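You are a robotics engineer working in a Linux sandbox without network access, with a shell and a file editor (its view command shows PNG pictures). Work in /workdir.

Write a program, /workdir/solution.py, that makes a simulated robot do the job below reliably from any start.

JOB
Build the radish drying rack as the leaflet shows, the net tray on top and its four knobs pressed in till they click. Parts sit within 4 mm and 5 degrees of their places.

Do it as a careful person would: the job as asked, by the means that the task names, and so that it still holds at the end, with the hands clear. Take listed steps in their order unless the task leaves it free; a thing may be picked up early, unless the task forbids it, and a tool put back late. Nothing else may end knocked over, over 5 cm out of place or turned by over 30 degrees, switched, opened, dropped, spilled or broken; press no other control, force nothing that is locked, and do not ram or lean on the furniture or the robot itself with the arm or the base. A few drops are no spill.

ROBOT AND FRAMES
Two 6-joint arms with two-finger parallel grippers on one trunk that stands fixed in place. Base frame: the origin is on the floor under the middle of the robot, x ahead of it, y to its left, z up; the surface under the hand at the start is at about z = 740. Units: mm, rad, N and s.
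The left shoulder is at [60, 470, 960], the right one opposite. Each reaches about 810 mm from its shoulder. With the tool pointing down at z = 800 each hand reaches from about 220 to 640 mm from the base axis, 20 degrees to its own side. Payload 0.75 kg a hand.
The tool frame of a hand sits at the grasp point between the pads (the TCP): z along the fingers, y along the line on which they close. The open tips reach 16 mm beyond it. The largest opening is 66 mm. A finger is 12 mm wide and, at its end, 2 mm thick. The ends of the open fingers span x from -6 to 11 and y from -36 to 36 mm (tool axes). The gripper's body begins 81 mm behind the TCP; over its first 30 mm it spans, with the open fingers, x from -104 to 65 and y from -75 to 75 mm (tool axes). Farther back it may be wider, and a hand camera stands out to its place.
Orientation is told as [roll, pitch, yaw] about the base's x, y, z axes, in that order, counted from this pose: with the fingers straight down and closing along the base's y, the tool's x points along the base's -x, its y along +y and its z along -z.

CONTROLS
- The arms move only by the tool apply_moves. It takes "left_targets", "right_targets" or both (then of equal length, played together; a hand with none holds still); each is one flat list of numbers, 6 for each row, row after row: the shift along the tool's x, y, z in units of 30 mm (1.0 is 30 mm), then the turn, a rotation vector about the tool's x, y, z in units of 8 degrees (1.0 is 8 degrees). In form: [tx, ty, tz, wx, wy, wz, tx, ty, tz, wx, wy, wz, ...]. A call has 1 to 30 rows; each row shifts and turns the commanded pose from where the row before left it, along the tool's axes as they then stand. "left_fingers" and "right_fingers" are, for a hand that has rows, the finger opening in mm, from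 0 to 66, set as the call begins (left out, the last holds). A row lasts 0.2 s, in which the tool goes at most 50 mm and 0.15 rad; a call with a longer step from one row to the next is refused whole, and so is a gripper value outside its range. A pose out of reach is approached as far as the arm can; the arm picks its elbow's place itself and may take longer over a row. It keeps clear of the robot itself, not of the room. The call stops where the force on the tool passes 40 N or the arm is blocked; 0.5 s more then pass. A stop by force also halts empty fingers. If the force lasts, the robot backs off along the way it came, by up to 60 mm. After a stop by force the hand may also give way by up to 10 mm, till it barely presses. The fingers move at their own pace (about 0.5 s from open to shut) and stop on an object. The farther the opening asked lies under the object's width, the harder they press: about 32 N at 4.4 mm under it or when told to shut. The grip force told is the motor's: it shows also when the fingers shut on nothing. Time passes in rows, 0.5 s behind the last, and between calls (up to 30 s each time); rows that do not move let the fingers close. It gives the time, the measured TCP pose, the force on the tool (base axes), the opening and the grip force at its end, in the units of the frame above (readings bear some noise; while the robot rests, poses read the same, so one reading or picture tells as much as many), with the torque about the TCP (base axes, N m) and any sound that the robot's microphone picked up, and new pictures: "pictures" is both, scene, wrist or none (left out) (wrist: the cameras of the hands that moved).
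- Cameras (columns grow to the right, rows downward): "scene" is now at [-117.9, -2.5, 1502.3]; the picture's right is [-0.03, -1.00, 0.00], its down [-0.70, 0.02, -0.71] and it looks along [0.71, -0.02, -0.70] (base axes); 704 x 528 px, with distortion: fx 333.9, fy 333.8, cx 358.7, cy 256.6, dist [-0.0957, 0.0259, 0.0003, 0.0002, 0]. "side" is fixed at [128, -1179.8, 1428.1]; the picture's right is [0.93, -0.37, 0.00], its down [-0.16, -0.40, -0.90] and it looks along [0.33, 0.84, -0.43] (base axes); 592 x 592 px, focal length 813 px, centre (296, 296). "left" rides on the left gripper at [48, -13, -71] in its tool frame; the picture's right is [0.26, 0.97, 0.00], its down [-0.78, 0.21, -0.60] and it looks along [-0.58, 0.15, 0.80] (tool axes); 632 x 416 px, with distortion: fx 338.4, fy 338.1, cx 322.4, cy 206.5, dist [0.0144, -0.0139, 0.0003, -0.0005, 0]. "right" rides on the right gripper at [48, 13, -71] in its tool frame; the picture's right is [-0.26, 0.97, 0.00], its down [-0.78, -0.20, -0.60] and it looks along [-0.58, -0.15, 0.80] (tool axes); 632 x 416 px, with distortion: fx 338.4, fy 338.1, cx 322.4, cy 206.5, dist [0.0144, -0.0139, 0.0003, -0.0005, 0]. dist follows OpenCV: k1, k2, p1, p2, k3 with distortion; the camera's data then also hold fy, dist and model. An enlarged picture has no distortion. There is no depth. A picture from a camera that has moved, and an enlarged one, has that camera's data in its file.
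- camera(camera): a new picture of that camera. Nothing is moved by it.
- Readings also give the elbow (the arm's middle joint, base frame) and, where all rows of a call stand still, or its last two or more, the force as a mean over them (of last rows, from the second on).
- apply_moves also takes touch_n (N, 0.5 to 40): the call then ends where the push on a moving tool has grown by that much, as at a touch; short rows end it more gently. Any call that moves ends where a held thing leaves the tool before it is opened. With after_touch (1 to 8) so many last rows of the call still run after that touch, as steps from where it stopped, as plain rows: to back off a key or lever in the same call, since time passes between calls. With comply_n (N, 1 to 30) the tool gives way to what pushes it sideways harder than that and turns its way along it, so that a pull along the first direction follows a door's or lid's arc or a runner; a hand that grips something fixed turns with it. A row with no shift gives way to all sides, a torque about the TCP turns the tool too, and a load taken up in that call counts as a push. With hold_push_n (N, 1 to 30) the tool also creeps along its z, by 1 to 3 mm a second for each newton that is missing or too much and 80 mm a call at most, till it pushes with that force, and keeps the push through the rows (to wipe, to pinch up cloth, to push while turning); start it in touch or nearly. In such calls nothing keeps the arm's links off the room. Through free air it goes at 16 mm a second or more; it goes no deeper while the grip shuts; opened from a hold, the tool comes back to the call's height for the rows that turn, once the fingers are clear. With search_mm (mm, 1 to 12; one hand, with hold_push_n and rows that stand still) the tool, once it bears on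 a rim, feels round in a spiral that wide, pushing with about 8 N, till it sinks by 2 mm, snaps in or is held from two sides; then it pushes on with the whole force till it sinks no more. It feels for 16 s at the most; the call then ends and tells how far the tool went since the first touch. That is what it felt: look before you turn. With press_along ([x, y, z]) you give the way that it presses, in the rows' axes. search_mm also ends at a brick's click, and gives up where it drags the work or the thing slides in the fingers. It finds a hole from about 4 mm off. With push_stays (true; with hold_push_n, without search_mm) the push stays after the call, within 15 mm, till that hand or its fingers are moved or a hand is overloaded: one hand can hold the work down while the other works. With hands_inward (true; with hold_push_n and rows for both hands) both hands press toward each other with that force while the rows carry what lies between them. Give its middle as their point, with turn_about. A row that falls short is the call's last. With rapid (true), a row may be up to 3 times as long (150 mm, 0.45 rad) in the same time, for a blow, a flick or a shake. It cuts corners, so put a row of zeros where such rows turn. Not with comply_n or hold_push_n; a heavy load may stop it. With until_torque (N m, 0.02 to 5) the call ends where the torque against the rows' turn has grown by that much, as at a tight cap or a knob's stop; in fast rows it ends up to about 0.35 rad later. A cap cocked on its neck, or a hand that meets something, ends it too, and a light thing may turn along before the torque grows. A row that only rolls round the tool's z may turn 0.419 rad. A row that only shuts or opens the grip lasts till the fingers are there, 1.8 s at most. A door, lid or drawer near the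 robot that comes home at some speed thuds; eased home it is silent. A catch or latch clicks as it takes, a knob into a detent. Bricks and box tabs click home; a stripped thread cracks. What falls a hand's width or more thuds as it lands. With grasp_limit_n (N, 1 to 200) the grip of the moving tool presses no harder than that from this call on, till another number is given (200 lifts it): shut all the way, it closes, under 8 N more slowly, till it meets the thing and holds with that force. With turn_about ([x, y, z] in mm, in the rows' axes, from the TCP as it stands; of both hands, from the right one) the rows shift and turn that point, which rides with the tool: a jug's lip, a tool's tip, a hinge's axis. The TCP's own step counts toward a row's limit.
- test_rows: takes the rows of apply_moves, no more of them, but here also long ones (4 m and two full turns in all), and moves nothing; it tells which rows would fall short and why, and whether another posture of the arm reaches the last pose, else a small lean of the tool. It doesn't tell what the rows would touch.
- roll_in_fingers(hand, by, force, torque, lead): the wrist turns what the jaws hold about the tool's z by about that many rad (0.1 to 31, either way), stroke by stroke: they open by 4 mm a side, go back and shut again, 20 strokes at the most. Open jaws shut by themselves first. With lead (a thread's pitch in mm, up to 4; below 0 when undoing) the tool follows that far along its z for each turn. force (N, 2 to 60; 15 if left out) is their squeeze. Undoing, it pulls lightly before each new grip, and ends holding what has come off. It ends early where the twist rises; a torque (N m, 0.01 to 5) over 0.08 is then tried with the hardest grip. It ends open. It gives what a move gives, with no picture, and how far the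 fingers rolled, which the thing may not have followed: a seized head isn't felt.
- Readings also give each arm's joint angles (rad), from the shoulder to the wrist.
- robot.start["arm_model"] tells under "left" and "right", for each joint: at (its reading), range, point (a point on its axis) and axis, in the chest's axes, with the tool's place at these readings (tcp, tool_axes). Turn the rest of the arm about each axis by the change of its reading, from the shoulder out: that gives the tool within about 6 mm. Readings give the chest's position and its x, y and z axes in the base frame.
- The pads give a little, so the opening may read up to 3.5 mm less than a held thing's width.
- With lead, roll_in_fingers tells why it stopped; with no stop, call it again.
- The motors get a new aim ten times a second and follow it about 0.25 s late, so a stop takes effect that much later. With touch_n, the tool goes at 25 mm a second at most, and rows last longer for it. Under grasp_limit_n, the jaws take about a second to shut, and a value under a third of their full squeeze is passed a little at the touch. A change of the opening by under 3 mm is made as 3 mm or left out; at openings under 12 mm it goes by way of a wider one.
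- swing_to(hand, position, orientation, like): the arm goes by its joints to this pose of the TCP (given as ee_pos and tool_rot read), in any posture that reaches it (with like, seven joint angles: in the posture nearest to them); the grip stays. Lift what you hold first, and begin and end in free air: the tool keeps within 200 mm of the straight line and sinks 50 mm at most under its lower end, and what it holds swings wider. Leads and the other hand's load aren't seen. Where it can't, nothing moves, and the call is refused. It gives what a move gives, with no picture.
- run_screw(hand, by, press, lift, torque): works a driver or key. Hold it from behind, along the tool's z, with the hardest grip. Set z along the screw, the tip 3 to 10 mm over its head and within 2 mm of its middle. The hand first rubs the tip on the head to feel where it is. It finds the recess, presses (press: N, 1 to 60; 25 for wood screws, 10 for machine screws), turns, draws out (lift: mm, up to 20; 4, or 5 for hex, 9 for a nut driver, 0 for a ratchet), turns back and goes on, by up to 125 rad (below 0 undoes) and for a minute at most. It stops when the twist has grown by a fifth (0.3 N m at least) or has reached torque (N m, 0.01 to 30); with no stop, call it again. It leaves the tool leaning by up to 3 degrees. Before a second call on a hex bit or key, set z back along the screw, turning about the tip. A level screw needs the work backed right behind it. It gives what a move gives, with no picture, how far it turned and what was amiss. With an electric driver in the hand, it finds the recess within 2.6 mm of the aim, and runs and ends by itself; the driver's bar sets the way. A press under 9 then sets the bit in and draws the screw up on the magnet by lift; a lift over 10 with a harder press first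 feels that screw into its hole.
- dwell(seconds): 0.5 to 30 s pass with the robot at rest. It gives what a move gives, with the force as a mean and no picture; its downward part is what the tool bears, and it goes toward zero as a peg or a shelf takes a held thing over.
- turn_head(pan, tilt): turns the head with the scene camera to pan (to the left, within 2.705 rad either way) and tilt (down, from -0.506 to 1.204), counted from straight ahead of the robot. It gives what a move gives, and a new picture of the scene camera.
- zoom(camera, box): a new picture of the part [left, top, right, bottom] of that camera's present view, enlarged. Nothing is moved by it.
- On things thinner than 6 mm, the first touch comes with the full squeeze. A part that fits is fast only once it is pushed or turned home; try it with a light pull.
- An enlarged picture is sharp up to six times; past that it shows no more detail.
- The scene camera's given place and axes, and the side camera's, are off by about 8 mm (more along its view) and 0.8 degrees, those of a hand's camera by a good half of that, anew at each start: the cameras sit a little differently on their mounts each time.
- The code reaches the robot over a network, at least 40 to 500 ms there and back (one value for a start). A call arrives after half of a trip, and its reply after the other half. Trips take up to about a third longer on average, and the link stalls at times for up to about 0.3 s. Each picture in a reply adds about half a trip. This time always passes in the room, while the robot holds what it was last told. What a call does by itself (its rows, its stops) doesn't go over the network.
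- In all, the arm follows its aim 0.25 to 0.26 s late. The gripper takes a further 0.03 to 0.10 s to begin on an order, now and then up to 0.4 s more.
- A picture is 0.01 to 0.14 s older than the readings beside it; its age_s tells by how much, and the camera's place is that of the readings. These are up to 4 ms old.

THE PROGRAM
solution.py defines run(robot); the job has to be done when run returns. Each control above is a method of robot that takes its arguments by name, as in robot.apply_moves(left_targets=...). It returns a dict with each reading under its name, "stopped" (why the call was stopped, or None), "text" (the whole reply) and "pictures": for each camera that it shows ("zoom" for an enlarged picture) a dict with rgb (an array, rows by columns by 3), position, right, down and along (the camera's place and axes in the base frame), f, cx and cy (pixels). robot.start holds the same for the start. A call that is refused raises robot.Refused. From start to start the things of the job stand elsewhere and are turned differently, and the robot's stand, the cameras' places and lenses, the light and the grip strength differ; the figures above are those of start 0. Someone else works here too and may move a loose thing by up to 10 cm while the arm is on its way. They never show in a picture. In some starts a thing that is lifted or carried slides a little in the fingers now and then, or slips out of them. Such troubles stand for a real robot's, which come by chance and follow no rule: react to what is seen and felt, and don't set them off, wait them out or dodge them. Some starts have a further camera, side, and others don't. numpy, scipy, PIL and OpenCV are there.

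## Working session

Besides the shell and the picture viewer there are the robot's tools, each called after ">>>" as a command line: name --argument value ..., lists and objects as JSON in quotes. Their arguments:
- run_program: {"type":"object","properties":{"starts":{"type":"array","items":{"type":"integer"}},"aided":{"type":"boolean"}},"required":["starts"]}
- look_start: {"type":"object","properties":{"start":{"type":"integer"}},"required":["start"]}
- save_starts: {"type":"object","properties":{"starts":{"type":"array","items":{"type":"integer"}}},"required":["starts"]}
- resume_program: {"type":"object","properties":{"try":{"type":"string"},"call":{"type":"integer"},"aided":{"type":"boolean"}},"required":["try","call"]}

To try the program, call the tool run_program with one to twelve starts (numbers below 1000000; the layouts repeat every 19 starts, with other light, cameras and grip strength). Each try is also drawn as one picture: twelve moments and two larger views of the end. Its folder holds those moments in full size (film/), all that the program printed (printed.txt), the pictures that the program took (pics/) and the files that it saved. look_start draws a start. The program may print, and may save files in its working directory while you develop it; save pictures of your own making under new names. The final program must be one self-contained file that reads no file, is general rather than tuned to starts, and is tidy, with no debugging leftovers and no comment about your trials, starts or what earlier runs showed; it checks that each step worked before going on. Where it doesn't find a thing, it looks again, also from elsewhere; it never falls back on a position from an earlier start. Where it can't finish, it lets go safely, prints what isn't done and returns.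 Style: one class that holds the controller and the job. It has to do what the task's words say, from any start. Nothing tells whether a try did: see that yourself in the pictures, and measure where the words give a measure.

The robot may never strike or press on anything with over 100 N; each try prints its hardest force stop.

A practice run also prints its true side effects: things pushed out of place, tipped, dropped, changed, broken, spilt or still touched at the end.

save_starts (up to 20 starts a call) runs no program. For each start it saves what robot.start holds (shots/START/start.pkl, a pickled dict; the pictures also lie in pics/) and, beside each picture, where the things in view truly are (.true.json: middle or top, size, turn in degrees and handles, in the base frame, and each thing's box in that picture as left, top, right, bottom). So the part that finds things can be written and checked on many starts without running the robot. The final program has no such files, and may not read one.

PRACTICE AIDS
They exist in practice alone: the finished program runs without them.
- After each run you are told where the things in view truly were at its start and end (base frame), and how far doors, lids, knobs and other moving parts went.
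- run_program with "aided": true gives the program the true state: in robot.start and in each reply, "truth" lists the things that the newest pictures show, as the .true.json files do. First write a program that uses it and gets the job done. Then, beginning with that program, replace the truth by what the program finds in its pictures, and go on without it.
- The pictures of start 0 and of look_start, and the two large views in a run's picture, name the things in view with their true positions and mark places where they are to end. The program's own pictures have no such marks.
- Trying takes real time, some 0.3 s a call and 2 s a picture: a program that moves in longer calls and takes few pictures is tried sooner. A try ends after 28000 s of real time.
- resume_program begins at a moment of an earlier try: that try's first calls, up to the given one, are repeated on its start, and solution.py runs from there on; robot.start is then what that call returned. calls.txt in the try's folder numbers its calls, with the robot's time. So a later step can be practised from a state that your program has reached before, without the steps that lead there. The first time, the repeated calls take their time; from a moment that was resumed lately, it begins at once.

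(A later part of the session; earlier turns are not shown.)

```bash
cd /workdir && ls && wc -l src/*.py && cat src/h_job.py
```

```text
all.txt
build.py
dev
my
pics
runs
shots
solution.py
src
src0
src1
src2
src3
src4
src5
src6
src7
src8
start0
    19 src/0_head.py
   105 src/a_geometry.py
   127 src/b_shapes.py
   244 src/c_vision.py
   137 src/d_parts.py
   215 src/dd_search.py
   184 src/e_arms.py
    81 src/f_room.py
   201 src/g_plans.py
   836 src/h_job.py
  2149 total
# ---------------------------------------------------------------- the job

STEPS = [("drip tray", "drip tray"), ("lower posts", "post"), ("slatted tray", "slatted tray"),
         ("upper posts", "post"), ("net tray", "net tray"), ("knobs", "knob")]  # name, kind of part
PATIENCE = 8  # troubles without a part being added
WORKTOP = [(x, y, TABLE_Z) for x in (190, 800) for y in (-760, 760)] + [(600, 0, 1000)]
SITES = [pose((x, y, TABLE_Z), about_z(turn)) for x in range(440, 561, 20) for y in range(-260, 261, 15)
         for turn in np.radians(np.arange(0, 180, 15))]
LOOKOUTS = [(520, 330, -1.4), (330, 200, -0.3), (330, 420, 0.3), (560, 260, -0.7)]  # x, y, heading on the left side
TRAY_LOOKOUTS = [(20, 190, 0, 0, 0), (-110, 150, 0, 28, 0), (-20, 170, 0, 15, 80), (0, 190, 0, 30, 160),
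                 (-20, 170, 0, 15, -80), (-40, 170, 1.3, 25, 0), (-40, 170, -1.3, 25, 0)]  # ahead, up, turn, tilt, roll
RESISTANCE = 6.5  # N; a larger upward force tells that the hand or its load rests on something
TOUCH = 3.6  # N; on the way down, so much more than the load's weight tells that it has met something
CAUTION = np.array([0.08, 0.08, 0.02])
LEAD = 0.4  # a hand that meets resistance strays outward, so it aims this much short
PLAYS = {"post": 1.3, "knob": 2.0} | dict.fromkeys(TRAYS, 1.5)  # mm and degrees; further out of line, a part jams
UPRIGHT = 1.05  # degrees; a post that is let go leaning more may jump out of its socket
FRESH_HOLD = spread(2, 2)  # how well it is known where a part lies in the fingers that have just shut on it
SAME_GRASP = spread(12, 8)
FULL_GRIP, PAD_GIVE = 200, 3.5
GRIPS = dict.fromkeys(WIDTHS, FULL_GRIP) | {"knob": 4}  # N; squeezed hard, a knob that slips shoots off like a pip
KNOB_PROUD = 2.3  # a knob that has not clicked stands this much above its seat


class RackBuilder:
    """Drives both arms and builds the rack. A step that goes wrong raises RuntimeError."""

    def __init__(self, robot):
        self.robot = robot
        self.arms = [make_arm("left"), make_arm("right")]
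        self.head, self.head_picture = frame(np.eye(4)), None
        self.lens = frame(np.eye(4), self.head)
        self.things, self.fence, self.table = [], np.zeros((0, 3)), None
        self.awkward, self.missed, self.clicked, self.snapped = [], [], set(), False
        self.site, self.surveyed, self.calibrated = None, False, False
        self.undoing, self.undone = False, False
        self.step, self.setbacks = 0, 0
        self.read(robot.start)
        for arm in self.arms:
            arm.aim = arm.q.copy()

    # ------------------------------------------------------------ moving

    def read(self, reply):
        """Takes in the readings of a reply, and what was heard: a knob's click, or something that fell."""
        heard = str(reply.get("heard", ""))
        self.snapped |= "snap" in heard
        self.surveyed &= "thud" not in heard
        for arm in self.arms:
            turn = Rotation.from_euler("xyz", reply[f"{arm.name}_tool_rot"]).as_matrix() @ TOOL_DOWN
            arm.q = backward(pose(reply[f"{arm.name}_ee_pos"] - arm.shoulder, turn))
            arm.width = reply[f"{arm.name}_gripper_width"]
            arm.force = np.array(reply.get(f"{arm.name}_mean force", reply[f"{arm.name}_ft_force"]))
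            arm.hand.T = hand_pose(arm, arm.q)
            for side, finger in zip((-1, 1), arm.fingers):
                finger.T = pose((0, side * arm.width / 2, 0))

    def send(self, arm, aims, opening=None, **options):
        """Takes the commanded pose through these joint aims."""
        aims = [q for a, b in zip([arm.aim] + aims, aims) for q in joint_line(a, b, 48, eased=False)]
        if opening is not None:
            options[f"{arm.name}_fingers"] = opening
        for first in range(0, len(aims), 30):
            batch = aims[first:first + 30]
            options[f"{arm.name}_targets"] = rows_between([arm.aim] + batch).ravel().tolist()
            reply = self.robot.apply_moves(**options)
            self.read(reply)
            halted = reply["stopped"] or "out of reach" in reply["text"]
            arm.aim = arm.q.copy() if halted else batch[-1]
            if halted:
                arm.way, arm.sag = np.zeros(6), np.zeros(6)
            if arm.held and arm.width < 3:
                self.things = [thing for thing in self.things if arm.held not in lineage(thing)]
                lost, arm.held = arm.held, None
                raise RuntimeError(f"the {lost.kind} slipped out of the {arm.name} hand")
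            if halted:
                raise RuntimeError(f"the {arm.name} arm stopped: {reply['stopped'] or 'out of reach'}")
        return reply

    def drive(self, arm, path, **options):
        """Moves the joints along a path through free air, each aimed ahead by its friction."""
        q, aims = arm.q, []
        for goal in path:
            arm.way = np.where(np.abs(goal - q) > 1e-4, np.sign(goal - q), arm.way)
            q = goal
            aims.append(aim_for(arm, q))
        self.send(arm, aims, **options)
        arm.sag += 0.5 * (q - arm.q)

    def slide(self, arm, point, goal, step=5.0, height_weight=1.0, caution=0.004):
        """Takes a point of the hand straight to goal. The command only shifts, as small turns get lost."""
        start, first = carry(arm.hand.T, point), arm.q
        q, aims = arm.q, [arm.aim]
        count = int(np.linalg.norm(goal - start) / step) + 1
        for place in np.linspace(start, goal, count + 1)[1:]:
            aim = shifted_aim(aims[-1], shift_for(arm, q, arm.way, point, place, height_weight, caution))
            moved, arm.way = give_way(arm.way, aim - aims[-1], friction(arm, q))
            q = q + moved
            aims.append(aim)
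        self.send(arm, aims[1:])
        unforeseen = (np.abs(q - first) < 1e-4) & (np.abs(arm.q - first) > 0.002)
        arm.way = np.where(unforeseen, np.sign(arm.q - first), arm.way)

    def settle(self, arm, point, goal, height=1.5, tries=5):
        """Brings a point of the hand onto goal, in height to within height; gives how far it stays above."""
        for _ in range(tries):
            miss = goal - carry(arm.hand.T, point)
            if np.hypot(*miss[:2]) < 0.7 and abs(miss[2]) < height or miss[2] < 0 and arm.force[2] > RESISTANCE:
                break
            self.slide(arm, point, goal, 12, 0.7 / height)
        return (carry(arm.hand.T, point) - goal)[2]

    def lift(self, arm, point, by):
        """Raises a point of the hand straight up, the first part of the way with care."""
        start = carry(arm.hand.T, point)
        for height in (5, 11, by, by):
            if carry(arm.hand.T, point)[2] < start[2] + height - 3:
                self.slide(arm, point, start + height * UP, 4)

    def square_up(self, arm, T, tolerance):
        """Turns the hand to T, first a little aside so that the last turn is large enough to be followed."""
        for _ in range(4):
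            miss = rotation_vector(T[:3, :3] @ arm.hand.T[:3, :3].T)
            if np.linalg.norm(miss / np.radians(tolerance)) < 1:
                break
            goal = self.reach(arm, T)
            arm.sag += arm.aim - aim_for(arm, arm.q)
            self.drive(arm, [goal + (0, -0.004, 0, 0, 0.03, 0), goal])

    def reach(self, arm, T):
        """The joints for a hand pose."""
        q = joints_for(arm, T)
        if q is None:
            raise RuntimeError(f"the {arm.name} arm cannot reach")
        return q

    def points(self, *left_out):
        """All that the arms keep clear of, apart from these things and what they bear."""
        return obstacles([t for t in self.things if not any(node in left_out for node in lineage(t))], self.fence)

    def travel(self, arm, T, **options):
        """Takes the hand to T, clear of everything."""
        arm.slack = np.eye(4)
        path = route(arm, self.reach(arm, T), self.points(arm.held))
        if path is None:
            raise RuntimeError(f"there is no free way for the {arm.name} arm")
        self.drive(arm, path, **options)

    def visit(self, arm, T):
        """Takes the empty hand to a lookout; tells whether there was room for it."""
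        q = joints_for(arm, T, 0.05)
        if q is None or clearance(arm, q, self.points(), 66) < SAFE_GAP + 5:
            return False
        self.travel(arm, T, opening=66)
        return True

    def set_fingers(self, arm, opening, grip=FULL_GRIP):
        self.send(arm, [arm.aim] * 2, opening=opening, **({} if opening else {"grasp_limit_n": grip}))

    def park(self, *arms):
        """Takes the arms out of each other's way and out of the head's view."""
        for arm in arms:
            T = pose((330, 640 * arm.side, 1060), leaning(0.56 * arm.side, 0))
            if arm.held:
                T = hand_pose(arm, raised(arm, np.r_[0.56 * arm.side, arm.q[1:]], 1060, 0))
            if np.linalg.norm(place_of(arm.hand) - T[:3, 3]) < 40:
                continue
            if route(arm, self.reach(arm, T), self.points(arm.held)) is None:
                self.drive(arm, joint_line(arm.q, raised(arm, arm.q, place_of(arm.hand)[2] + 70, 0), 15))
            self.travel(arm, T)

    def make_way(self, arm):
        self.park(*(other for other in self.arms if other is not arm))

    # ------------------------------------------------------------ seeing

    def hand_view(self, arm):
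        return make_view(self.send(arm, [arm.aim], pictures="wrist")["pictures"][arm.name], arm.camera)

    def head_view(self, points, lens):
        """A sharp view of the region round the points, put together from enlarged pictures."""
        picture = self.head_picture
        local = carry(inverse(self.head.T), points)
        pixels = picture["f"] * local[:, :2] / local[:, 2:] + (picture["cx"], picture["cy"])
        (left, top), (right, bottom) = np.clip([pixels.min(0) - 6, pixels.max(0) + 6], 0, picture["rgb"].shape[1::-1])
        cuts = np.linspace(left, right, int(0.7 * (right - left) / (bottom - top)) + 2)
        boxes = [(max(left, a - 4), top, min(right, b + 4), bottom) for a, b in zip(cuts, cuts[1:])]
        tiles = [self.robot.zoom(camera="scene", box=[int(v) for v in box])["pictures"]["zoom"] for box in boxes]
        return make_view(stitch(tiles), lens)

    def turn_head(self, pan):
        self.head_picture = self.robot.turn_head(pan=pan, tilt=0.85)["pictures"]["scene"]
        self.head.T = camera_pose(self.head_picture)

    def calibrate_head(self):
        """Finds how the scene camera sits on its mount from the trays, which lie flat and are of known size."""
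        self.turn_head(0.0)
        self.lens.T = np.eye(4)
        view, trays = balance(self.head_view(WORKTOP, self.lens)), []
        table = table_cells(view)[1]
        for kind in TRAYS[::-1]:
            tray = part(kind, seek_tray(view, trays, table, kind, 0))
            if agreement(fit([view], [tray], [(tray, spread(6, (1, 1, 3)))])[0])[0] > 0.55:
                trays.append(part(kind, pose((*tray.T[:2, 3], TABLE_Z), about_z(bearing(tray.T[:, 0])))))
        for _ in range(2):
            fit([view], trays, [(self.lens, spread(8, 0.8))] + [(t, leeway(t, 15, 3)) for t in trays], search=False)

    def missing(self, kind):
        return COUNTS[kind] - len(of_kind(self.things, kind))

    def gather(self, view, hands):
        """Adds the posts and knobs that lie about in a view, as far as any are missing."""
        for kind in ("knob", "post"):
            for _ in range(self.missing(kind)):
                self.things += find_stray(view, self.things + hands, self.table, kind)

    def survey(self):
        """Finds all parts anew, and what else stands on the table."""
        self.park(*self.arms)
        held = [thing for arm in self.arms for thing in family(self.things, arm.hand)]
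        boards = [board.T for board in of_kind(self.things, "board")]
        for pan in (0.0, 0.15, -0.15):
            self.turn_head(pan)
            view = balance(self.head_view(WORKTOP, self.lens))
            bare, table = table_cells(view)
            things = find_kit(view, table, [kind for kind in TRAYS if not of_kind(held, kind)], boards)
            lacking = [kind for kind in TRAYS + ["board"] if len(of_kind(things + held, kind)) < COUNTS[kind]]
            if not lacking:
                break
        else:
            raise RuntimeError(f"the {lacking[0]} is not to be seen")
        for tray in of_kind(things, TRAYS[-1]):
            if self.undone and tray.parent is None:
                things += occupants(view, things, tray, "knob", CORNERS, sharpest)
        foreign = clutter(view, things, bare)
        self.things, self.table, self.fence = things + held, table & ~foreign, fence_round(foreign)
        self.gather(view, [])
        if not held:
            self.search_closely()
        self.awkward = [thing for thing in of_kind(self.things, "post", "knob") if thing.parent is None]
        self.surveyed = True

    def search_closely(self):
        """Looks with the hand cameras, from several sides, for posts and knobs that the head cannot see."""
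        for arm, (x, y, heading) in itertools.product(self.arms, LOOKOUTS):
            if self.calibrated and (self.missing("post") > 0 or self.missing("knob") > 0):
                self.make_way(arm)
                if self.visit(arm, pose((x, y * arm.side, 1050), leaning(heading * arm.side, 0))):
                    view = self.hand_view(arm)
                    fit([view], self.things + arm.fingers, [(arm.hand, spread(3, 0.6))], wanted=self.things)
                    self.gather(balance(view), arm.fingers)

    def calibrate_camera(self, arm, views):
        """Finds where the camera sits on the hand from the open fingers, which are all that these views share."""
        view = SimpleNamespace(**vars(views[0]) | {"rgb": np.median([view.rgb for view in views], axis=0)})
        before, results = arm.camera.T, []
        for depth in range(-12, 13, 3):
            arm.camera.T = twist(np.array(MOUNTS[arm.name])) @ pose(depth * UP)
            for doubt in (spread((3, 3, 2), 0.4), spread(1, 0.3)):
                groups, _ = fit([view], arm.fingers, [(arm.camera, doubt)])
            results.append((agreement(groups)[0], arm.camera.T))
        arm.camera.T = max(results, key=lambda result: result[0])[1]
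        arm.sightings = [(q, T @ before @ inverse(arm.camera.T), doubt) for q, T, doubt in arm.sightings]

    def calibrate_arm(self, arm, tray):
        """Finds the arm's errors from pictures of a tray."""
        arm.sightings, arm.errors, views = [], np.zeros(18), []
        heading = bearing(place_of(tray) - arm.shoulder)
        near = max(0.0, np.linalg.norm((place_of(tray) - arm.shoulder)[:2]) - 500)
< truncated lines 301-593 >
...end((cost + tilt / 25 + np.linalg.norm(place_of(arm.hand) - top) / 2000, arm, T))
        _, arm, T = min(options, key=lambda option: option[0])
        if T is None:
            raise RuntimeError("a knob cannot be reached from above")
        self.make_way(arm)
        self.travel(arm, shifted(T, HOVER * UP), opening=30)
        self.look(arm, knob, 2.0)
        self.set_fingers(arm, 0)
        top = carry(world(knob), KNOB_HEAD * UP)
        self.slide(arm, FINGERTIP, top + 5 * UP, 4)
        self.settle(arm, FINGERTIP, top + 2 * UP, 1.0)
        aims, motion, trim = [arm.aim], jacobian(arm.q), np.zeros(3)
        for push in np.arange(4, 52, 3.5):
            aims.append(aims[0] - push * motion[2] / STIFFNESS[1] + np.linalg.inv(motion)[:, :3] @ trim)
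            self.send(arm, aims[-1:])
            trim += 0.7 * (top - carry(arm.hand.T, FINGERTIP)) * (1, 1, 0)
            if self.snapped or arm.force[2] > 35.5:
                break
        self.send(arm, aims[::-1])
        self.lift(arm, FINGERTIP, HOVER)
        if not self.snapped:
            raise RuntimeError("a knob does not click")
        self.snapped, self.setbacks = False, 0

    # ------------------------------------------------------------ building

    def loose(self, kind):
        """The parts of a kind that are not in the rack: one that is in a hand, or else all."""
        held = of_kind([arm.held for arm in self.arms if arm.held], kind)
        return held or [thing for thing in of_kind(self.things, kind) if lineage(thing)[-1].kind != TRAYS[0]]

    def choose_site(self, base, knob_cost):
        """A pose for the rack that both arms reach well, if possible where its base stands now."""
        knobs, trays = self.loose("knob"), of_kind(self.things, *TRAYS)
        around = np.r_[self.fence, skins(of_kind(self.things, "board", *TRAYS[1:]))]
        around = around[np.unique(np.round(around[:, :2] / 6), axis=0, return_index=True)[1]]
        options = [(0.0, base.T)] + [(1.5, T) for T in SITES]
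        options = [(cost + site_cost(self.arms, T, around), T) for cost, T in options]
        ways = {tray.kind: takings(self.arms, tray, self.points(tray, *knobs)) for tray in trays}
        points, best = self.points(*knobs, *trays), (np.inf, None)
        for cost, T in sorted(options, key=lambda option: option[0]):
            if cost >= best[0]:
                break
            track = sweep(base.T, T, 20)
            cost += sum(knob_cost for knob in knobs if in_the_way(track, skins([knob]), 12))
            if cost >= best[0] or in_the_way(track, around, 8):
                continue
            for more in building_costs(self.arms, T, {k: ways[k] for k in TRAYS[T is base.T:]}, points):
                cost += max(0, more - 3)
                if cost >= best[0]:
                    break
            else:
                best = (cost, T)
        if best[1] is None:
            raise RuntimeError("there is no room for the rack")
        return best[1]

    def free_spots(self, thing, later):
        """Spots on the table for a thing: in reach, in view and clear of the present and the later things."""
        others, eye = [other for other in self.things + later if other is not thing], place_of(self.lens)
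        spots = PLAN[::5, ::5][~grown(~self.table, 110 if thing.kind in TRAYS else 50)[::5, ::5]]
        room = KDTree(obstacles(others, self.fence)[:, :2]).query(spots)[0]
        spots = np.c_[spots, np.full(len(spots), TABLE_Z)]
        seen = cast(others, eye, unit(spots + 10 * UP - eye))[3] < 0
        reach = np.min([np.linalg.norm((spots - arm.shoulder)[:, :2], axis=1) for arm in self.arms], axis=0)
        edge, way = KDTree(PLAN[~self.table]).query(spots[:, :2])[0], np.linalg.norm(spots - place_of(thing), axis=1)
        order = np.abs(reach - 400) / 100 + 100 / (room + 1) + 70 / edge + way / 400
        spots = [spots[k] for k in np.argsort(order) if room[k] > 45 and seen[k] and reach[k] < 620]
        while spots:
            yield spots[0]
            spots = [spot for spot in spots if np.linalg.norm(spot - spots[0]) > 90]

    def free_places(self, thing, later):
        """Places out of the way, each a seat and a pose in its frame: for a post the boards' holes, then the table."""
        posts, points = skins(of_kind(self.things, "post")), self.points(thing)
        for board, hole in itertools.product(of_kind(self.things, "board") if thing.kind == "post" else [], HOLES):
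            if np.linalg.norm(posts - carry(world(board), hole), axis=1).min() > 20:
                yield board, pose(hole)
        for T in (T for spot in self.free_spots(thing, later) for T in resting_poses(thing.kind, spot)):
            if thing.kind not in TRAYS or gap_around(T, points) > 10:
                yield None, T

    def lay_aside(self, thing, goals, later, cost):
        """Leaves a thing where it can be taken to a goal at less than this cost, among the later things."""
        now, then = self.points(thing), obstacles([other for other in later if other is not thing], self.fence)
        ways = self.ways_to_take(thing, makeshift=True)
        for seat, T in self.free_places(thing, later):
            plan = best_move(ways, world(frame(T, seat)), now)
            onward = takings(self.arms, part(thing.kind, T, seat), then) if plan.cost < np.inf else []
            if any(best_move(onward, goal, then).cost < cost for goal in goals):
                self.move(plan, seat, T)
                return True
        return False

    def put_back(self, arm):
        """Leaves a hand's load out of the way: a post in a board, a tray where it was, or else on a free spot."""
        thing, points = arm.held, self.points(arm.held)
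        places = [(seat, T) for seat, T in self.free_places(thing, []) if seat is None or self.setbacks <= PATIENCE]
        if thing.kind not in TRAYS:
            lying = [set_down(thing.kind, pose(spot) @ spin @ pose(turn=world(thing)[:3, :3]))
                     for spot in self.free_spots(thing, []) for spin in SPINS[::3]]
            places += [(None, shifted(T, drop * UP)) for drop in (0, 10, 20, 40) for T in lying]
        elif gap_around(thing.origin, points) > 3:
            places.insert(0, (None, thing.origin))
        for seat, goal in places:
            if best_leaving(arm, thing.kind, thing.T, world(frame(goal, seat)), points)[0] < np.inf:
                self.surveyed = False
                return self.leave(arm, seat, goal)
        raise RuntimeError(f"there is no place to put the {thing.kind} down")

    def clear_site(self):
        """Lays aside one knob or stray post that the rack would cover, hide or put out of reach; tells if it did."""
        base, eye = of_kind(self.things, TRAYS[0])[0], place_of(self.lens)
        track = [part(TRAYS[0], T) for T in sweep(base.T, self.site, 40)[1:-1]]
        for thing in list(self.awkward):
            built = rack(self.site, len(TRAYS) - (thing.kind == "post"))
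            later = built + track + of_kind(self.things, "board", "knob")
            goals = [world(built[-1]) @ pose(corner) for corner in CORNERS]
            points = obstacles([other for other in later if other is not thing], self.fence)
            hidden = cast(built, eye, unit(place_of(thing) - eye)[None])[3][0] >= 0
            ways = [] if hidden else takings(self.arms, thing, points)
            if any(best_move(ways, goal, points).cost < FAIR_COST + 1 for goal in goals):
                self.awkward.remove(thing)
            elif self.lay_aside(thing, goals, later, FAIR_COST):
                return True
        return False

    def set_base(self, base):
        """Slides the drip tray to where the rack can be built; at full reach it is too heavy to lift."""
        self.site = self.choose_site(base, np.inf)
        if self.site is base.T:
            return
        points = self.points(base)
        plan = best_slide(takings(self.arms, base, points), self.site, points)
        if plan.cost == np.inf:
            raise RuntimeError("the drip tray cannot be brought to its place")
        arm, self.surveyed = plan.arm, False
        self.make_way(arm)
        self.seize(arm, base, plan.hold)
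        try:
            track = [T @ inverse(base.T) for T in sweep(world(base), self.site, 7)]
            self.drive(arm, [self.reach(arm, shifted(T, 3 * UP)) for T in track])
            self.settle(arm, TCP, track[-1][:3, 3], 1.5, 2)
        finally:
            self.release(arm, None, pose((*place_of(base)[:2], TABLE_Z), about_z(bearing(world(base)[:, 0]))))

    def delay(self, thing, shoulder):
        """Orders posts or knobs: stray ones first, then those that bar the way, then the nearest; missed ones last."""
        place = place_of(thing)
        barring = any(np.linalg.norm(place_of(other) - place) < 130 for other in self.awkward)
        misses = sum(np.linalg.norm(T[:3, 3] - place) < 15 for T, _ in self.missed)
        return np.linalg.norm(place - shoulder) + 1000 * (thing.parent is not None) - 150 * barring + 800 * misses

    def fill_corner(self, tray, corners):
        """Puts a post or knob into one of these corners of a tray, or lays one ready for that."""
        kind, options = fastener(tray), []
        for corner in corners:
            goal = pose(corner + KNOB_PROUD * (kind == "knob") * UP)
            shoulder = self.arms[not any(corner is left for left in ordered_corners(tray)[:2])].shoulder
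            for thing in sorted(self.loose(kind), key=lambda t: self.delay(t, shoulder)):
                plan = self.plan(thing, world(tray) @ goal)
                if plan.cost < FAIR_COST:
                    return self.move(plan, tray, goal)
                options.append((plan, goal))
        plan, goal = min(options, key=lambda option: option[0].cost, default=(NO_PLAN, None))
        goals = [world(tray) @ pose(corner) for corner in corners]
        for thing in self.loose(kind) if plan.cost > FAIR_COST + 3 else []:
            if self.lay_aside(thing, goals, self.things, min(plan.cost - 2, 2 * FAIR_COST)):
                return
        if plan.cost < np.inf:
            return self.move(plan, tray, goal)
        if self.setbacks < 4 or self.undone:
            raise RuntimeError(f"a {kind} is {'out of reach' if options else 'not to be found'}")
        self.undoing, self.undone, self.setbacks = True, True, 0

    def take_off(self, top, seats):
        """Takes a post or the top tray off the rack again, to get at a part that has fallen into it or behind it."""
        for thing in of_kind([thing for thing in seats if thing], "post") or [top]:
            if self.lay_aside(thing, [world(thing)], self.things, 2 * FAIR_COST):
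                self.surveyed &= thing is not top
                return
        raise RuntimeError(f"the {thing.kind} cannot be taken off the rack")

    def stack(self, below):
        """Sets the next tray on the four posts."""
        tray = self.loose(TRAYS[TRAYS.index(below.kind) + 1])[0]
        self.clicked = set(range(len(CORNERS)))  # knobs that come with the tray have clicked before
        self.move(self.plan(tray, world(below) @ pose(TIER * UP)), below, pose(TIER * UP))
        self.surveyed &= tray.parent is None

    def fasten(self, tray, seats):
        """Presses the next knob that stands in the top tray; tells whether one was waiting."""
        self.clicked &= {k for k, knob in enumerate(seats) if knob}
        for k, knob in enumerate(seats):
            if knob and k not in self.clicked:
                self.press(knob)
                self.clicked.add(k)
                self.surveyed &= len(self.clicked) < len(seats)
                return True
        return False

    def advance(self):
        """Does the next thing that the leaflet asks for; tells whether anything was left to do."""
        if not self.calibrated:
            self.calibrate()
        if not self.surveyed:
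            self.survey()
        base = of_kind(self.things, TRAYS[0])[0]
        built, top = family(self.things, base), top_tray(self.things, base)
        tier, corners = TRAYS.index(top.kind), ordered_corners(top)
        seats = [standing_in(built, top, corner) for corner in corners]
        empty = [corner for corner, thing in zip(corners, seats) if not thing]
        if len(built) == 1 and (self.site is None or not same_stand(self.site, world(base))):
            self.site = self.choose_site(base, 0.3)
        settled = len(built) > 1 or same_stand(self.site, world(base))
        self.site = world(base) if settled else self.site
        self.step = min(1 + 2 * tier + (not empty), len(STEPS) - 1) if settled else 0
        due = STEPS[self.step][1]
        for arm in self.arms:
            if arm.held:
                unwanted = arm.held.kind != due or not empty and due == "knob" or self.undoing
                if unwanted or arm.fumbled or self.setbacks > 2:
                    self.put_back(arm)
                    return True
                break
        else:
            if self.fasten(top, seats) if due == "knob" else self.clear_site():
                return True
        self.undoing &= len(built) > 1 and bool(self.awkward or max(self.missing("post"), self.missing("knob")) > 0)
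        if self.undoing:
            self.take_off(top, seats)
        elif not settled:
            self.set_base(base)
        elif empty:
            self.fill_corner(top, empty)
            self.surveyed &= due == "knob" or not all(standing_in(self.things, top, corner) for corner in corners)
        elif due in TRAYS:
            self.stack(top)
        else:
            return False
        return True

    def get_clear(self):
        """Opens the empty hands and takes the arms away."""
        for arm in self.arms:
            if not arm.held and arm.width < 27:
                self.set_fingers(arm, 40)
        self.park(*self.arms)

    def work(self):
        """Builds the rack; after each trouble it looks at everything again."""
        trouble, troubles = "it takes too many steps", (RuntimeError, ValueError, LookupError, self.robot.Refused)
        for _ in range(120):
            try:
                if self.setbacks and not self.surveyed:
                    self.get_clear()
                if not self.advance():
                    print("The rack is built and its four knobs have clicked.")
                    return
            except troubles as error:
                self.surveyed, self.setbacks = False, self.setbacks + 1
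                if self.setbacks > PATIENCE:
                    trouble = error
                    break
        for arm in self.arms * 2:
            with contextlib.suppress(*troubles):
                if arm.held:
                    self.put_back(arm)
        with contextlib.suppress(*troubles):
            self.get_clear()
        print(f"Not done: {', '.join(name for name, _ in STEPS[self.step:])} ({trouble}).")


def run(robot):
    RackBuilder(robot).work()
```

```bash
cd /workdir && sed -n 262,596p src/h_job.py
```

```text
        arm.camera.T = max(results, key=lambda result: result[0])[1]
        arm.sightings = [(q, T @ before @ inverse(arm.camera.T), doubt) for q, T, doubt in arm.sightings]

    def calibrate_arm(self, arm, tray):
        """Finds the arm's errors from pictures of a tray."""
        arm.sightings, arm.errors, views = [], np.zeros(18), []
        heading = bearing(place_of(tray) - arm.shoulder)
        near = max(0.0, np.linalg.norm((place_of(tray) - arm.shoulder)[:2]) - 500)
        for ahead, height, turn, tilt, roll in TRAY_LOOKOUTS:
            place = place_of(tray) + about_z(heading) @ (ahead - near, 0, height)
            if not self.visit(arm, pose(place, leaning(heading + turn, tilt, roll))):
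                continue
            views.append(self.hand_view(arm))
            self.calibrate_camera(arm, views)
            doubt = spread(*((14, 3.5), (8, 2.5), (5, 1.5))[min(len(arm.sightings), 2)])
            groups, left = fit(views[-1:], self.things + arm.fingers, [(arm.hand, doubt)], wanted=self.things)
            share, count = agreement(groups)
            if share > 0.7 and count > 60:
                arm.sightings.append((arm.q, arm.hand.T, left[0] + spread(0.5, 0.12)))
            if arm.sightings:
                learn_errors(arm)
            arm.hand.T = hand_pose(arm, arm.q)

    def calibrate(self):
        """Calibrates the head, then each arm over its nearest tray; again if that was moved meanwhile."""
        self.park(*self.arms)
        self.calibrate_head()
        self.survey()
        arms = self.arms
        for _ in range(3):
            trays = [min(of_kind(self.things, *TRAYS), key=lambda t: np.linalg.norm(place_of(t) - arm.shoulder))
                     for arm in arms]
            for arm, tray in zip(arms, trays):
                self.make_way(arm)
                self.calibrate_arm(arm, tray)
            self.survey()
            arms = [arm for arm, tray in zip(arms, trays) if len(arm.sightings) < 4
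                    or np.linalg.norm(place_of(of_kind(self.things, tray.kind)[0]) - place_of(tray)) > 3]
            if not arms:
                self.calibrated = True
                return self.search_closely()
        raise RuntimeError(f"the {arms[0].name} arm could not be calibrated")

    def check_hold(self, arm, view):
        """Sees how the load sits in the fingers; it may have slid or turned between them."""
        thing, hold, results = arm.held, arm.held.T, []
        for handicap, doubt in ((0, thing.doubt), (0.05, FRESH_HOLD), (0.1, spread((7, 1.5, 7), (2, 12, 2)))):
            thing.parent, thing.T = frame(np.eye(4), arm.hand), hold
            groups, left = fit([view], self.things + arm.fingers, [(thing.parent, doubt)], wanted=[thing])
            attach(thing, arm.hand)
            results.append((agreement(groups)[0] - handicap, thing.T, left[0] + spread(0.2, 0.2)))
        share, thing.T, thing.doubt = max(results, key=lambda result: result[0])
        return share

    def look(self, arm, target, play=1.0):
        """Corrects from fresh pictures where the hand, its load and a target are; play scales the target's doubt."""
        views = [self.hand_view(arm)]
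        if arm.held:
            askew = self.check_hold(arm, views[0]) < 0.15 or arm.width < WIDTHS[arm.held.kind] - PAD_GIVE
            if askew and not arm.fumbled:
                arm.fumbled = True
                raise RuntimeError(f"the {arm.held.kind} has slid in the {arm.name} hand")
        if target is None:
            return views[0]
        if target.kind == "post" and abs(world(target)[2, 2]) < 0.05:
            self.see_prop(arm, views[0], target)
        root, scene = lineage(target)[-1], self.things + arm.fingers + [arm.body]
        group = family(self.things, root)
        wanted, free = list(group), [(arm.hand, spread(1.5, 0.4)), (root, leeway(root, 5, 2))]
        if target is not root:
            sway = (0.4, 0.4, 0.3) if target.kind in TRAYS else (1.5, 1.5, 0)
            free.append((target, play * spread((0.6, 0.6, 0.4), sway)))
        if arm.held and arm.held.kind in TRAYS:
            lens = frame(np.eye(4), self.lens)
            views.append(self.head_view(skins([target, arm.held]), lens))
            wanted.append(arm.held)
            free += [(lens, spread(2, 0.1)), (arm.held, spread(0.5, 0.3))]
        elif arm.held and sum(len(edges.points) for edges in visible_edges(views[0], scene, group)) < 25:
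            return views[0]
        groups, _ = fit(views, scene, free, wanted)
        share, count = agreement(groups, [target])
        if agreement(groups, group)[0] < (0.42 if group[1:] else 0.5) or share < 0.4 and count > 50:
            raise RuntimeError(f"the {target.kind} is not where it was")
        keep_pose(arm)
        return views[0]

    def see_prop(self, arm, view, post):
        """Sees whether a post that seemed flat to the head lies with one end on something."""
        flat, middle, results = post.T, pose(POST_BODY / 2 * UP), []
        rise = 50 * unit(place_of(self.lens) - place_of(post))
        for pitch in np.radians((0, 11, -11, 22, -22)):
            post.T = shifted(flat @ middle @ pose(turn=about_y(pitch)) @ inverse(middle), abs(pitch) * rise)
            groups, _ = fit([view], self.things + arm.fingers, [(post, leeway(post, 5, 2))], wanted=[post])
            results.append((agreement(groups)[0] - 0.1 * (pitch != 0), post.T))
        post.T = max(results, key=lambda result: result[0])[1]

    def see_lean(self, arm, socket):
        """Sees by how many degrees the post in the hand leans in the socket that it stands in."""
        post, view = arm.held, self.hand_view(arm)
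        post.parent, post.T = socket, np.eye(4)
        free = [(arm.hand, spread(1.2, 0.4)), (post, spread((0.25, 0.25, 0.1), (2, 2, 0)))]
        fit([view], self.things + arm.fingers, free, [post, socket.parent])
        attach(post, arm.hand)
        keep_pose(arm)
        return angle_between(world(post)[:3, 2], world(socket)[:3, 2])

    def see_neighbours(self, arm, view, thing):
        """Corrects from a view where the things round a lying thing are."""
        for other in self.things:
            if other.parent is None and other is not thing and KDTree(skins([other])).query(place_of(thing))[0] < 60:
                before, group = other.T, family(self.things, other)
                if not borne_out(view, [t for t in self.things if t not in group] + arm.fingers, group):
                    other.T = before

    # ------------------------------------------------------------ handling

    def ways_to_take(self, thing, makeshift=False):
        """The ways to take a thing as everything stands now; those that have failed before cost more."""
        for arm in self.arms:
            arm.slack = np.eye(4)
        ways = takings(self.arms, thing, self.points(thing), makeshift)
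        for way, (T, hold) in itertools.product(ways, self.missed):
            way.cost += 2.5 * np.all(np.abs(untwist(way.hold @ inverse(world(thing)) @ T @ inverse(hold))) < SAME_GRASP)
        return ways

    def plan(self, thing, goal):
        """The best arm and hold for bringing a thing to goal; after setbacks it also tries others."""
        return best_move(self.ways_to_take(thing), goal, self.points(thing), min(1.0, 0.4 * self.setbacks))

    def seize(self, arm, thing, hold):
        """Grips a thing so that it has the pose hold in the hand; tells whether, seen from near by, there was room."""
        opening = opening_for(part(thing.kind, hold))
        self.travel(arm, world(thing) @ inverse(hold) @ pose(-BACK_OFF * UP), opening=opening)
        view = self.look(arm, thing)
        T = world(thing) @ inverse(hold)
        if is_lying(thing):
            self.see_neighbours(arm, view, thing)
            if clearance(arm, self.reach(arm, T), self.points(thing), opening, low=True) < 1.5:
                return False
        self.square_up(arm, T @ pose((5 - BACK_OFF) * UP), 1.2)
        self.slide(arm, TCP, carry(T, -20 * UP), 10)
        self.slide(arm, TCP, T[:3, 3] + 2 * UP, 7)
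        self.settle(arm, TCP, T[:3, 3], 1.0, 3)
        if np.linalg.norm(place_of(arm.hand) - T[:3, 3]) < 7:
            self.set_fingers(arm, 0, GRIPS[thing.kind])
        if not -PAD_GIVE < arm.width - WIDTHS[thing.kind] < 1.5 + 11 * abs(hold[1, 2]):
            self.back_off(arm, opening)
            raise RuntimeError(f"the {arm.name} hand did not get hold of the {thing.kind}")
        thing.origin, thing.doubt, arm.held, arm.fumbled, self.snapped = world(thing), FRESH_HOLD, thing, False, False
        self.awkward = [other for other in self.awkward if other is not thing]
        attach(thing, arm.hand)
        return True

    def back_off(self, arm, opening):
        """Opens the fingers and draws the hand back along them."""
        self.set_fingers(arm, opening)
        self.slide(arm, TCP, carry(arm.hand.T, -BACK_OFF * UP), 10)

    def release(self, arm, seat, T):
        """Lets go of the load, which then has the pose T in the frame of seat, and draws the hand back."""
        thing, arm.held = arm.held, None
        if thing:
            opening, thing.parent, thing.T = opening_for(thing), seat, T
            self.back_off(arm, opening)

    def glide(self, arm, point, goal, heights, slant):
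        """Lowers a point of the hand to these heights above goal till it meets something; gives its offset from goal.

        It steers by slant times its drop at the most, for joints that turn back make the hand jump.
        """
        limit = RESISTANCE if arm.held.kind == "knob" and heights[0] < 12 else TOUCH - WEIGHTS[arm.held.kind]
        for height in heights:
            here = carry(arm.hand.T, point)
            aside, drop = (goal - here) * (1, 1, 0), here[2] - goal[2] - height
            if drop > 0.5:
                aside = unit(aside) * min(np.linalg.norm(aside), slant * drop)
                self.slide(arm, point, here + aside - drop * UP, 12, 0.5, CAUTION * (1 if slant > 0.3 else 3))
            if arm.force[2] > limit:
                self.send(arm, [arm.aim] * 4)
            if arm.force[2] > limit:
                break
        return carry(arm.hand.T, point) - goal

    def bear(self, arm, force):
        """Bears down on what the hand has met; the command shifts as the soft joints give, so the hand stays put."""
        motion = jacobian(arm.q)[:3]
        shift = -force * motion @ (motion[2] / STIFFNESS)
        self.send(arm, [shifted_aim(arm.aim, share * shift) for share in (0.3, 0.65, 1)])

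    def lower(self, arm, seat, goal, play):
        """Brings the load gently down to goal in the seat's frame, if it is in line within play; tells if it sits."""
        thing = arm.held

        def target(height):
            return shifted(world(frame(goal, seat)), height * UP)

        def glide(heights, slant):
            inward = LEAD * unit((arm.shoulder - place_of(arm.hand)) * (1, 1, 0))
            return self.glide(arm, carry(thing.T, foot(thing)), carry(target(0), foot(thing)) + inward, heights, slant)

        self.settle(arm, carry(thing.T, foot(thing)), carry(target(HOVER), foot(thing)), 4.0, 2)
        self.square_up(arm, target(HOVER) @ inverse(thing.T), (0.5, 0.5, 0.25) if thing.kind in TRAYS else 0.5)
        if seat is None:
            glide((22, 15, 10, 6, 3, 1, -1, -3), 0.4)
            return True
        loosely = thing.kind == "post" and seat.kind in TRAYS
        self.send(arm, [arm.aim] * 2, grasp_limit_n=1 if loosely else FULL_GRIP)
        glide((24, 20, 18, 16.5), 0.8)
        self.look(arm, seat)
        miss = glide((15.5, 14.3, 13), 0.6)
        if max(np.hypot(*miss[:2]), angle_between(world(thing)[:3, 2], target(0)[:3, 2])) > play:
            return False
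        miss = glide((11, 9, 7, 5), 0.25)
        if loosely:
            return self.stroke(arm, frame(goal, seat))
        if miss[2] > 9 or glide((2.6, 0.5, 0.5), 0.1)[2] > 2.3:
            return False
        self.bear(arm, WEIGHTS[thing.kind] + 0.5)
        return True

    def stroke(self, arm, socket):
        """Slides a light grip straight down a post, which seats it and sets it upright; tells whether it stands so."""
        post, points = arm.held, self.points(arm.held)
        self.check_hold(arm, self.hand_view(arm))
        if (place_of(post) - place_of(socket))[2] > 7.5:
            return False
        self.glide(arm, carry(post.T, grip_on(post)), carry(world(socket), grip_on(post)), (2.6, 0.5), 0.1)
        aside = np.zeros(3)
        for length, care in ((15, 10), (6, 3), (3, 1), (1.5, 0.2), (1.5, 0.1), (1.5, 0.1)):
            grip, lowest = carry(post.T, grip_on(post)), self.reach(arm, shifted(arm.hand.T, -(length + 2) * UP))
            if clearance(arm, lowest, points, opening_for(post)) > 1:
                self.slide(arm, grip, carry(arm.hand.T, grip) + aside - length * UP, 1.5, 0.5, care * CAUTION)
                if self.see_lean(arm, socket) < UPRIGHT:
                    return True
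                aside = carry(world(socket), grip_on(post)) - carry(world(post), grip_on(post))
        arm.fumbled = True
        raise RuntimeError("a post does not stand upright")

    def draw_out(self, arm, seat, goal):
        """Lifts the load straight up till it is clear of its seat."""
        if arm.held:
            height = (world(arm.held) - world(frame(goal, seat)))[2, 3]
            self.lift(arm, carry(arm.held.T, foot(arm.held)), HOVER - height)
            self.set_fingers(arm, 0, GRIPS[arm.held.kind])

    def leave(self, arm, seat, goal):
        """Leaves the load at goal, a pose in the frame of seat (None: on the table), and checks that it sits there."""
        thing = arm.held
        for attempt in range(6):
            arm.slack, hold, points = np.eye(4), thing.T, self.points(thing)
            play, whim = PLAYS[thing.kind] * (1 + 0.09 * attempt), 0.7 * (self.setbacks + attempt // 2)
            T = best_leaving(arm, thing.kind, hold, world(frame(goal, seat)), points, whim)[1]
            if T is None:
                arm.fumbled = True
                raise RuntimeError(f"the {thing.kind} cannot be set down as it is held")
            goal = inverse(world(frame(np.eye(4), seat))) @ T @ hold
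            self.travel(arm, vantage(arm, T, points))
            self.look(arm, seat)
            seated = False
            try:
                seated = angle_between(hold[:3, 2], thing.T[:3, 2]) < 5 and self.lower(arm, seat, goal, play)
            finally:
                if not seated:
                    self.draw_out(arm, seat, goal)
            if seated:
                break
        else:
            arm.fumbled = thing.kind not in TRAYS
            raise RuntimeError(f"the {thing.kind} does not go into its place")
        self.release(arm, seat, goal)
        self.look(arm, thing, 4.0)
        off, lean = inverse(goal) @ thing.T, {"post": 4, "knob": 8}.get(thing.kind, 2)
        if seat and (np.linalg.norm(off[:3, 3]) > 3 or angle_between(off[:3, 2], UP) > lean):
            attach(thing, None)
        elif seat and seat.kind in TRAYS:
            self.setbacks = 0

    def move(self, plan, seat, goal):
        """Takes the plan's thing, unless it is in the hand already, and leaves it at goal."""
        if plan.cost == np.inf:
            raise RuntimeError("a part cannot be brought to its place")
        arm, thing = plan.arm, plan.thing
        self.make_way(arm)
        if not arm.held:
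            self.missed.append((world(thing), plan.hold))
            if not self.seize(arm, thing, plan.hold):
                return
            self.missed.pop()
            self.lift(arm, carry(thing.T, foot(thing)), HOVER)
            self.look(arm, None)
        self.leave(arm, seat, goal)

    def press(self, knob):
        """Presses a knob down with the shut fingers, ever harder, till it clicks."""
        points, options = self.points(knob), []
        for arm, tilt in itertools.product(self.arms, range(0, 57, 8)):
            arm.slack = np.eye(4)
            top = carry(world(knob), KNOB_HEAD * UP)
            poses = [pose(top) @ spin @ pose(turn=leaning(0, tilt)) @ pose(-FINGERTIP) for spin in SPINS]
            cost, T = best_station(arm, poses, points, None, 0.7 * self.setbacks)
            options.append((cost + tilt / 25 + np.linalg.norm(place_of(arm.hand) - top) / 2000, arm, T))
        _, arm, T = min(options, key=lambda option: option[0])
        if T is None:
            raise RuntimeError("a knob cannot be reached from above")
        self.make_way(arm)
        self.travel(arm, shifted(T, HOVER * UP), opening=30)
        self.look(arm, knob, 2.0)
        self.set_fingers(arm, 0)
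        top = carry(world(knob), KNOB_HEAD * UP)
        self.slide(arm, FINGERTIP, top + 5 * UP, 4)
        self.settle(arm, FINGERTIP, top + 2 * UP, 1.0)
        aims, motion, trim = [arm.aim], jacobian(arm.q), np.zeros(3)
        for push in np.arange(4, 52, 3.5):
            aims.append(aims[0] - push * motion[2] / STIFFNESS[1] + np.linalg.inv(motion)[:, :3] @ trim)
            self.send(arm, aims[-1:])
            trim += 0.7 * (top - carry(arm.hand.T, FINGERTIP)) * (1, 1, 0)
            if self.snapped or arm.force[2] > 35.5:
                break
        self.send(arm, aims[::-1])
        self.lift(arm, FINGERTIP, HOVER)
        if not self.snapped:
            raise RuntimeError("a knob does not click")
        self.snapped, self.setbacks = False, 0

    # ------------------------------------------------------------ building

    def loose(self, kind):
        """The parts of a kind that are not in the rack: one that is in a hand, or else all."""
        held = of_kind([arm.held for arm in self.arms if arm.held], kind)
        return held or [thing for thing in of_kind(self.things, kind) if lineage(thing)[-1].kind != TRAYS[0]]

    def choose_site(self, base, knob_cost):
        """A pose for the rack that both arms reach well, if possible where its base stands now."""
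        knobs, trays = self.loose("knob"), of_kind(self.things, *TRAYS)
        around = np.r_[self.fence, skins(of_kind(self.things, "board", *TRAYS[1:]))]
```

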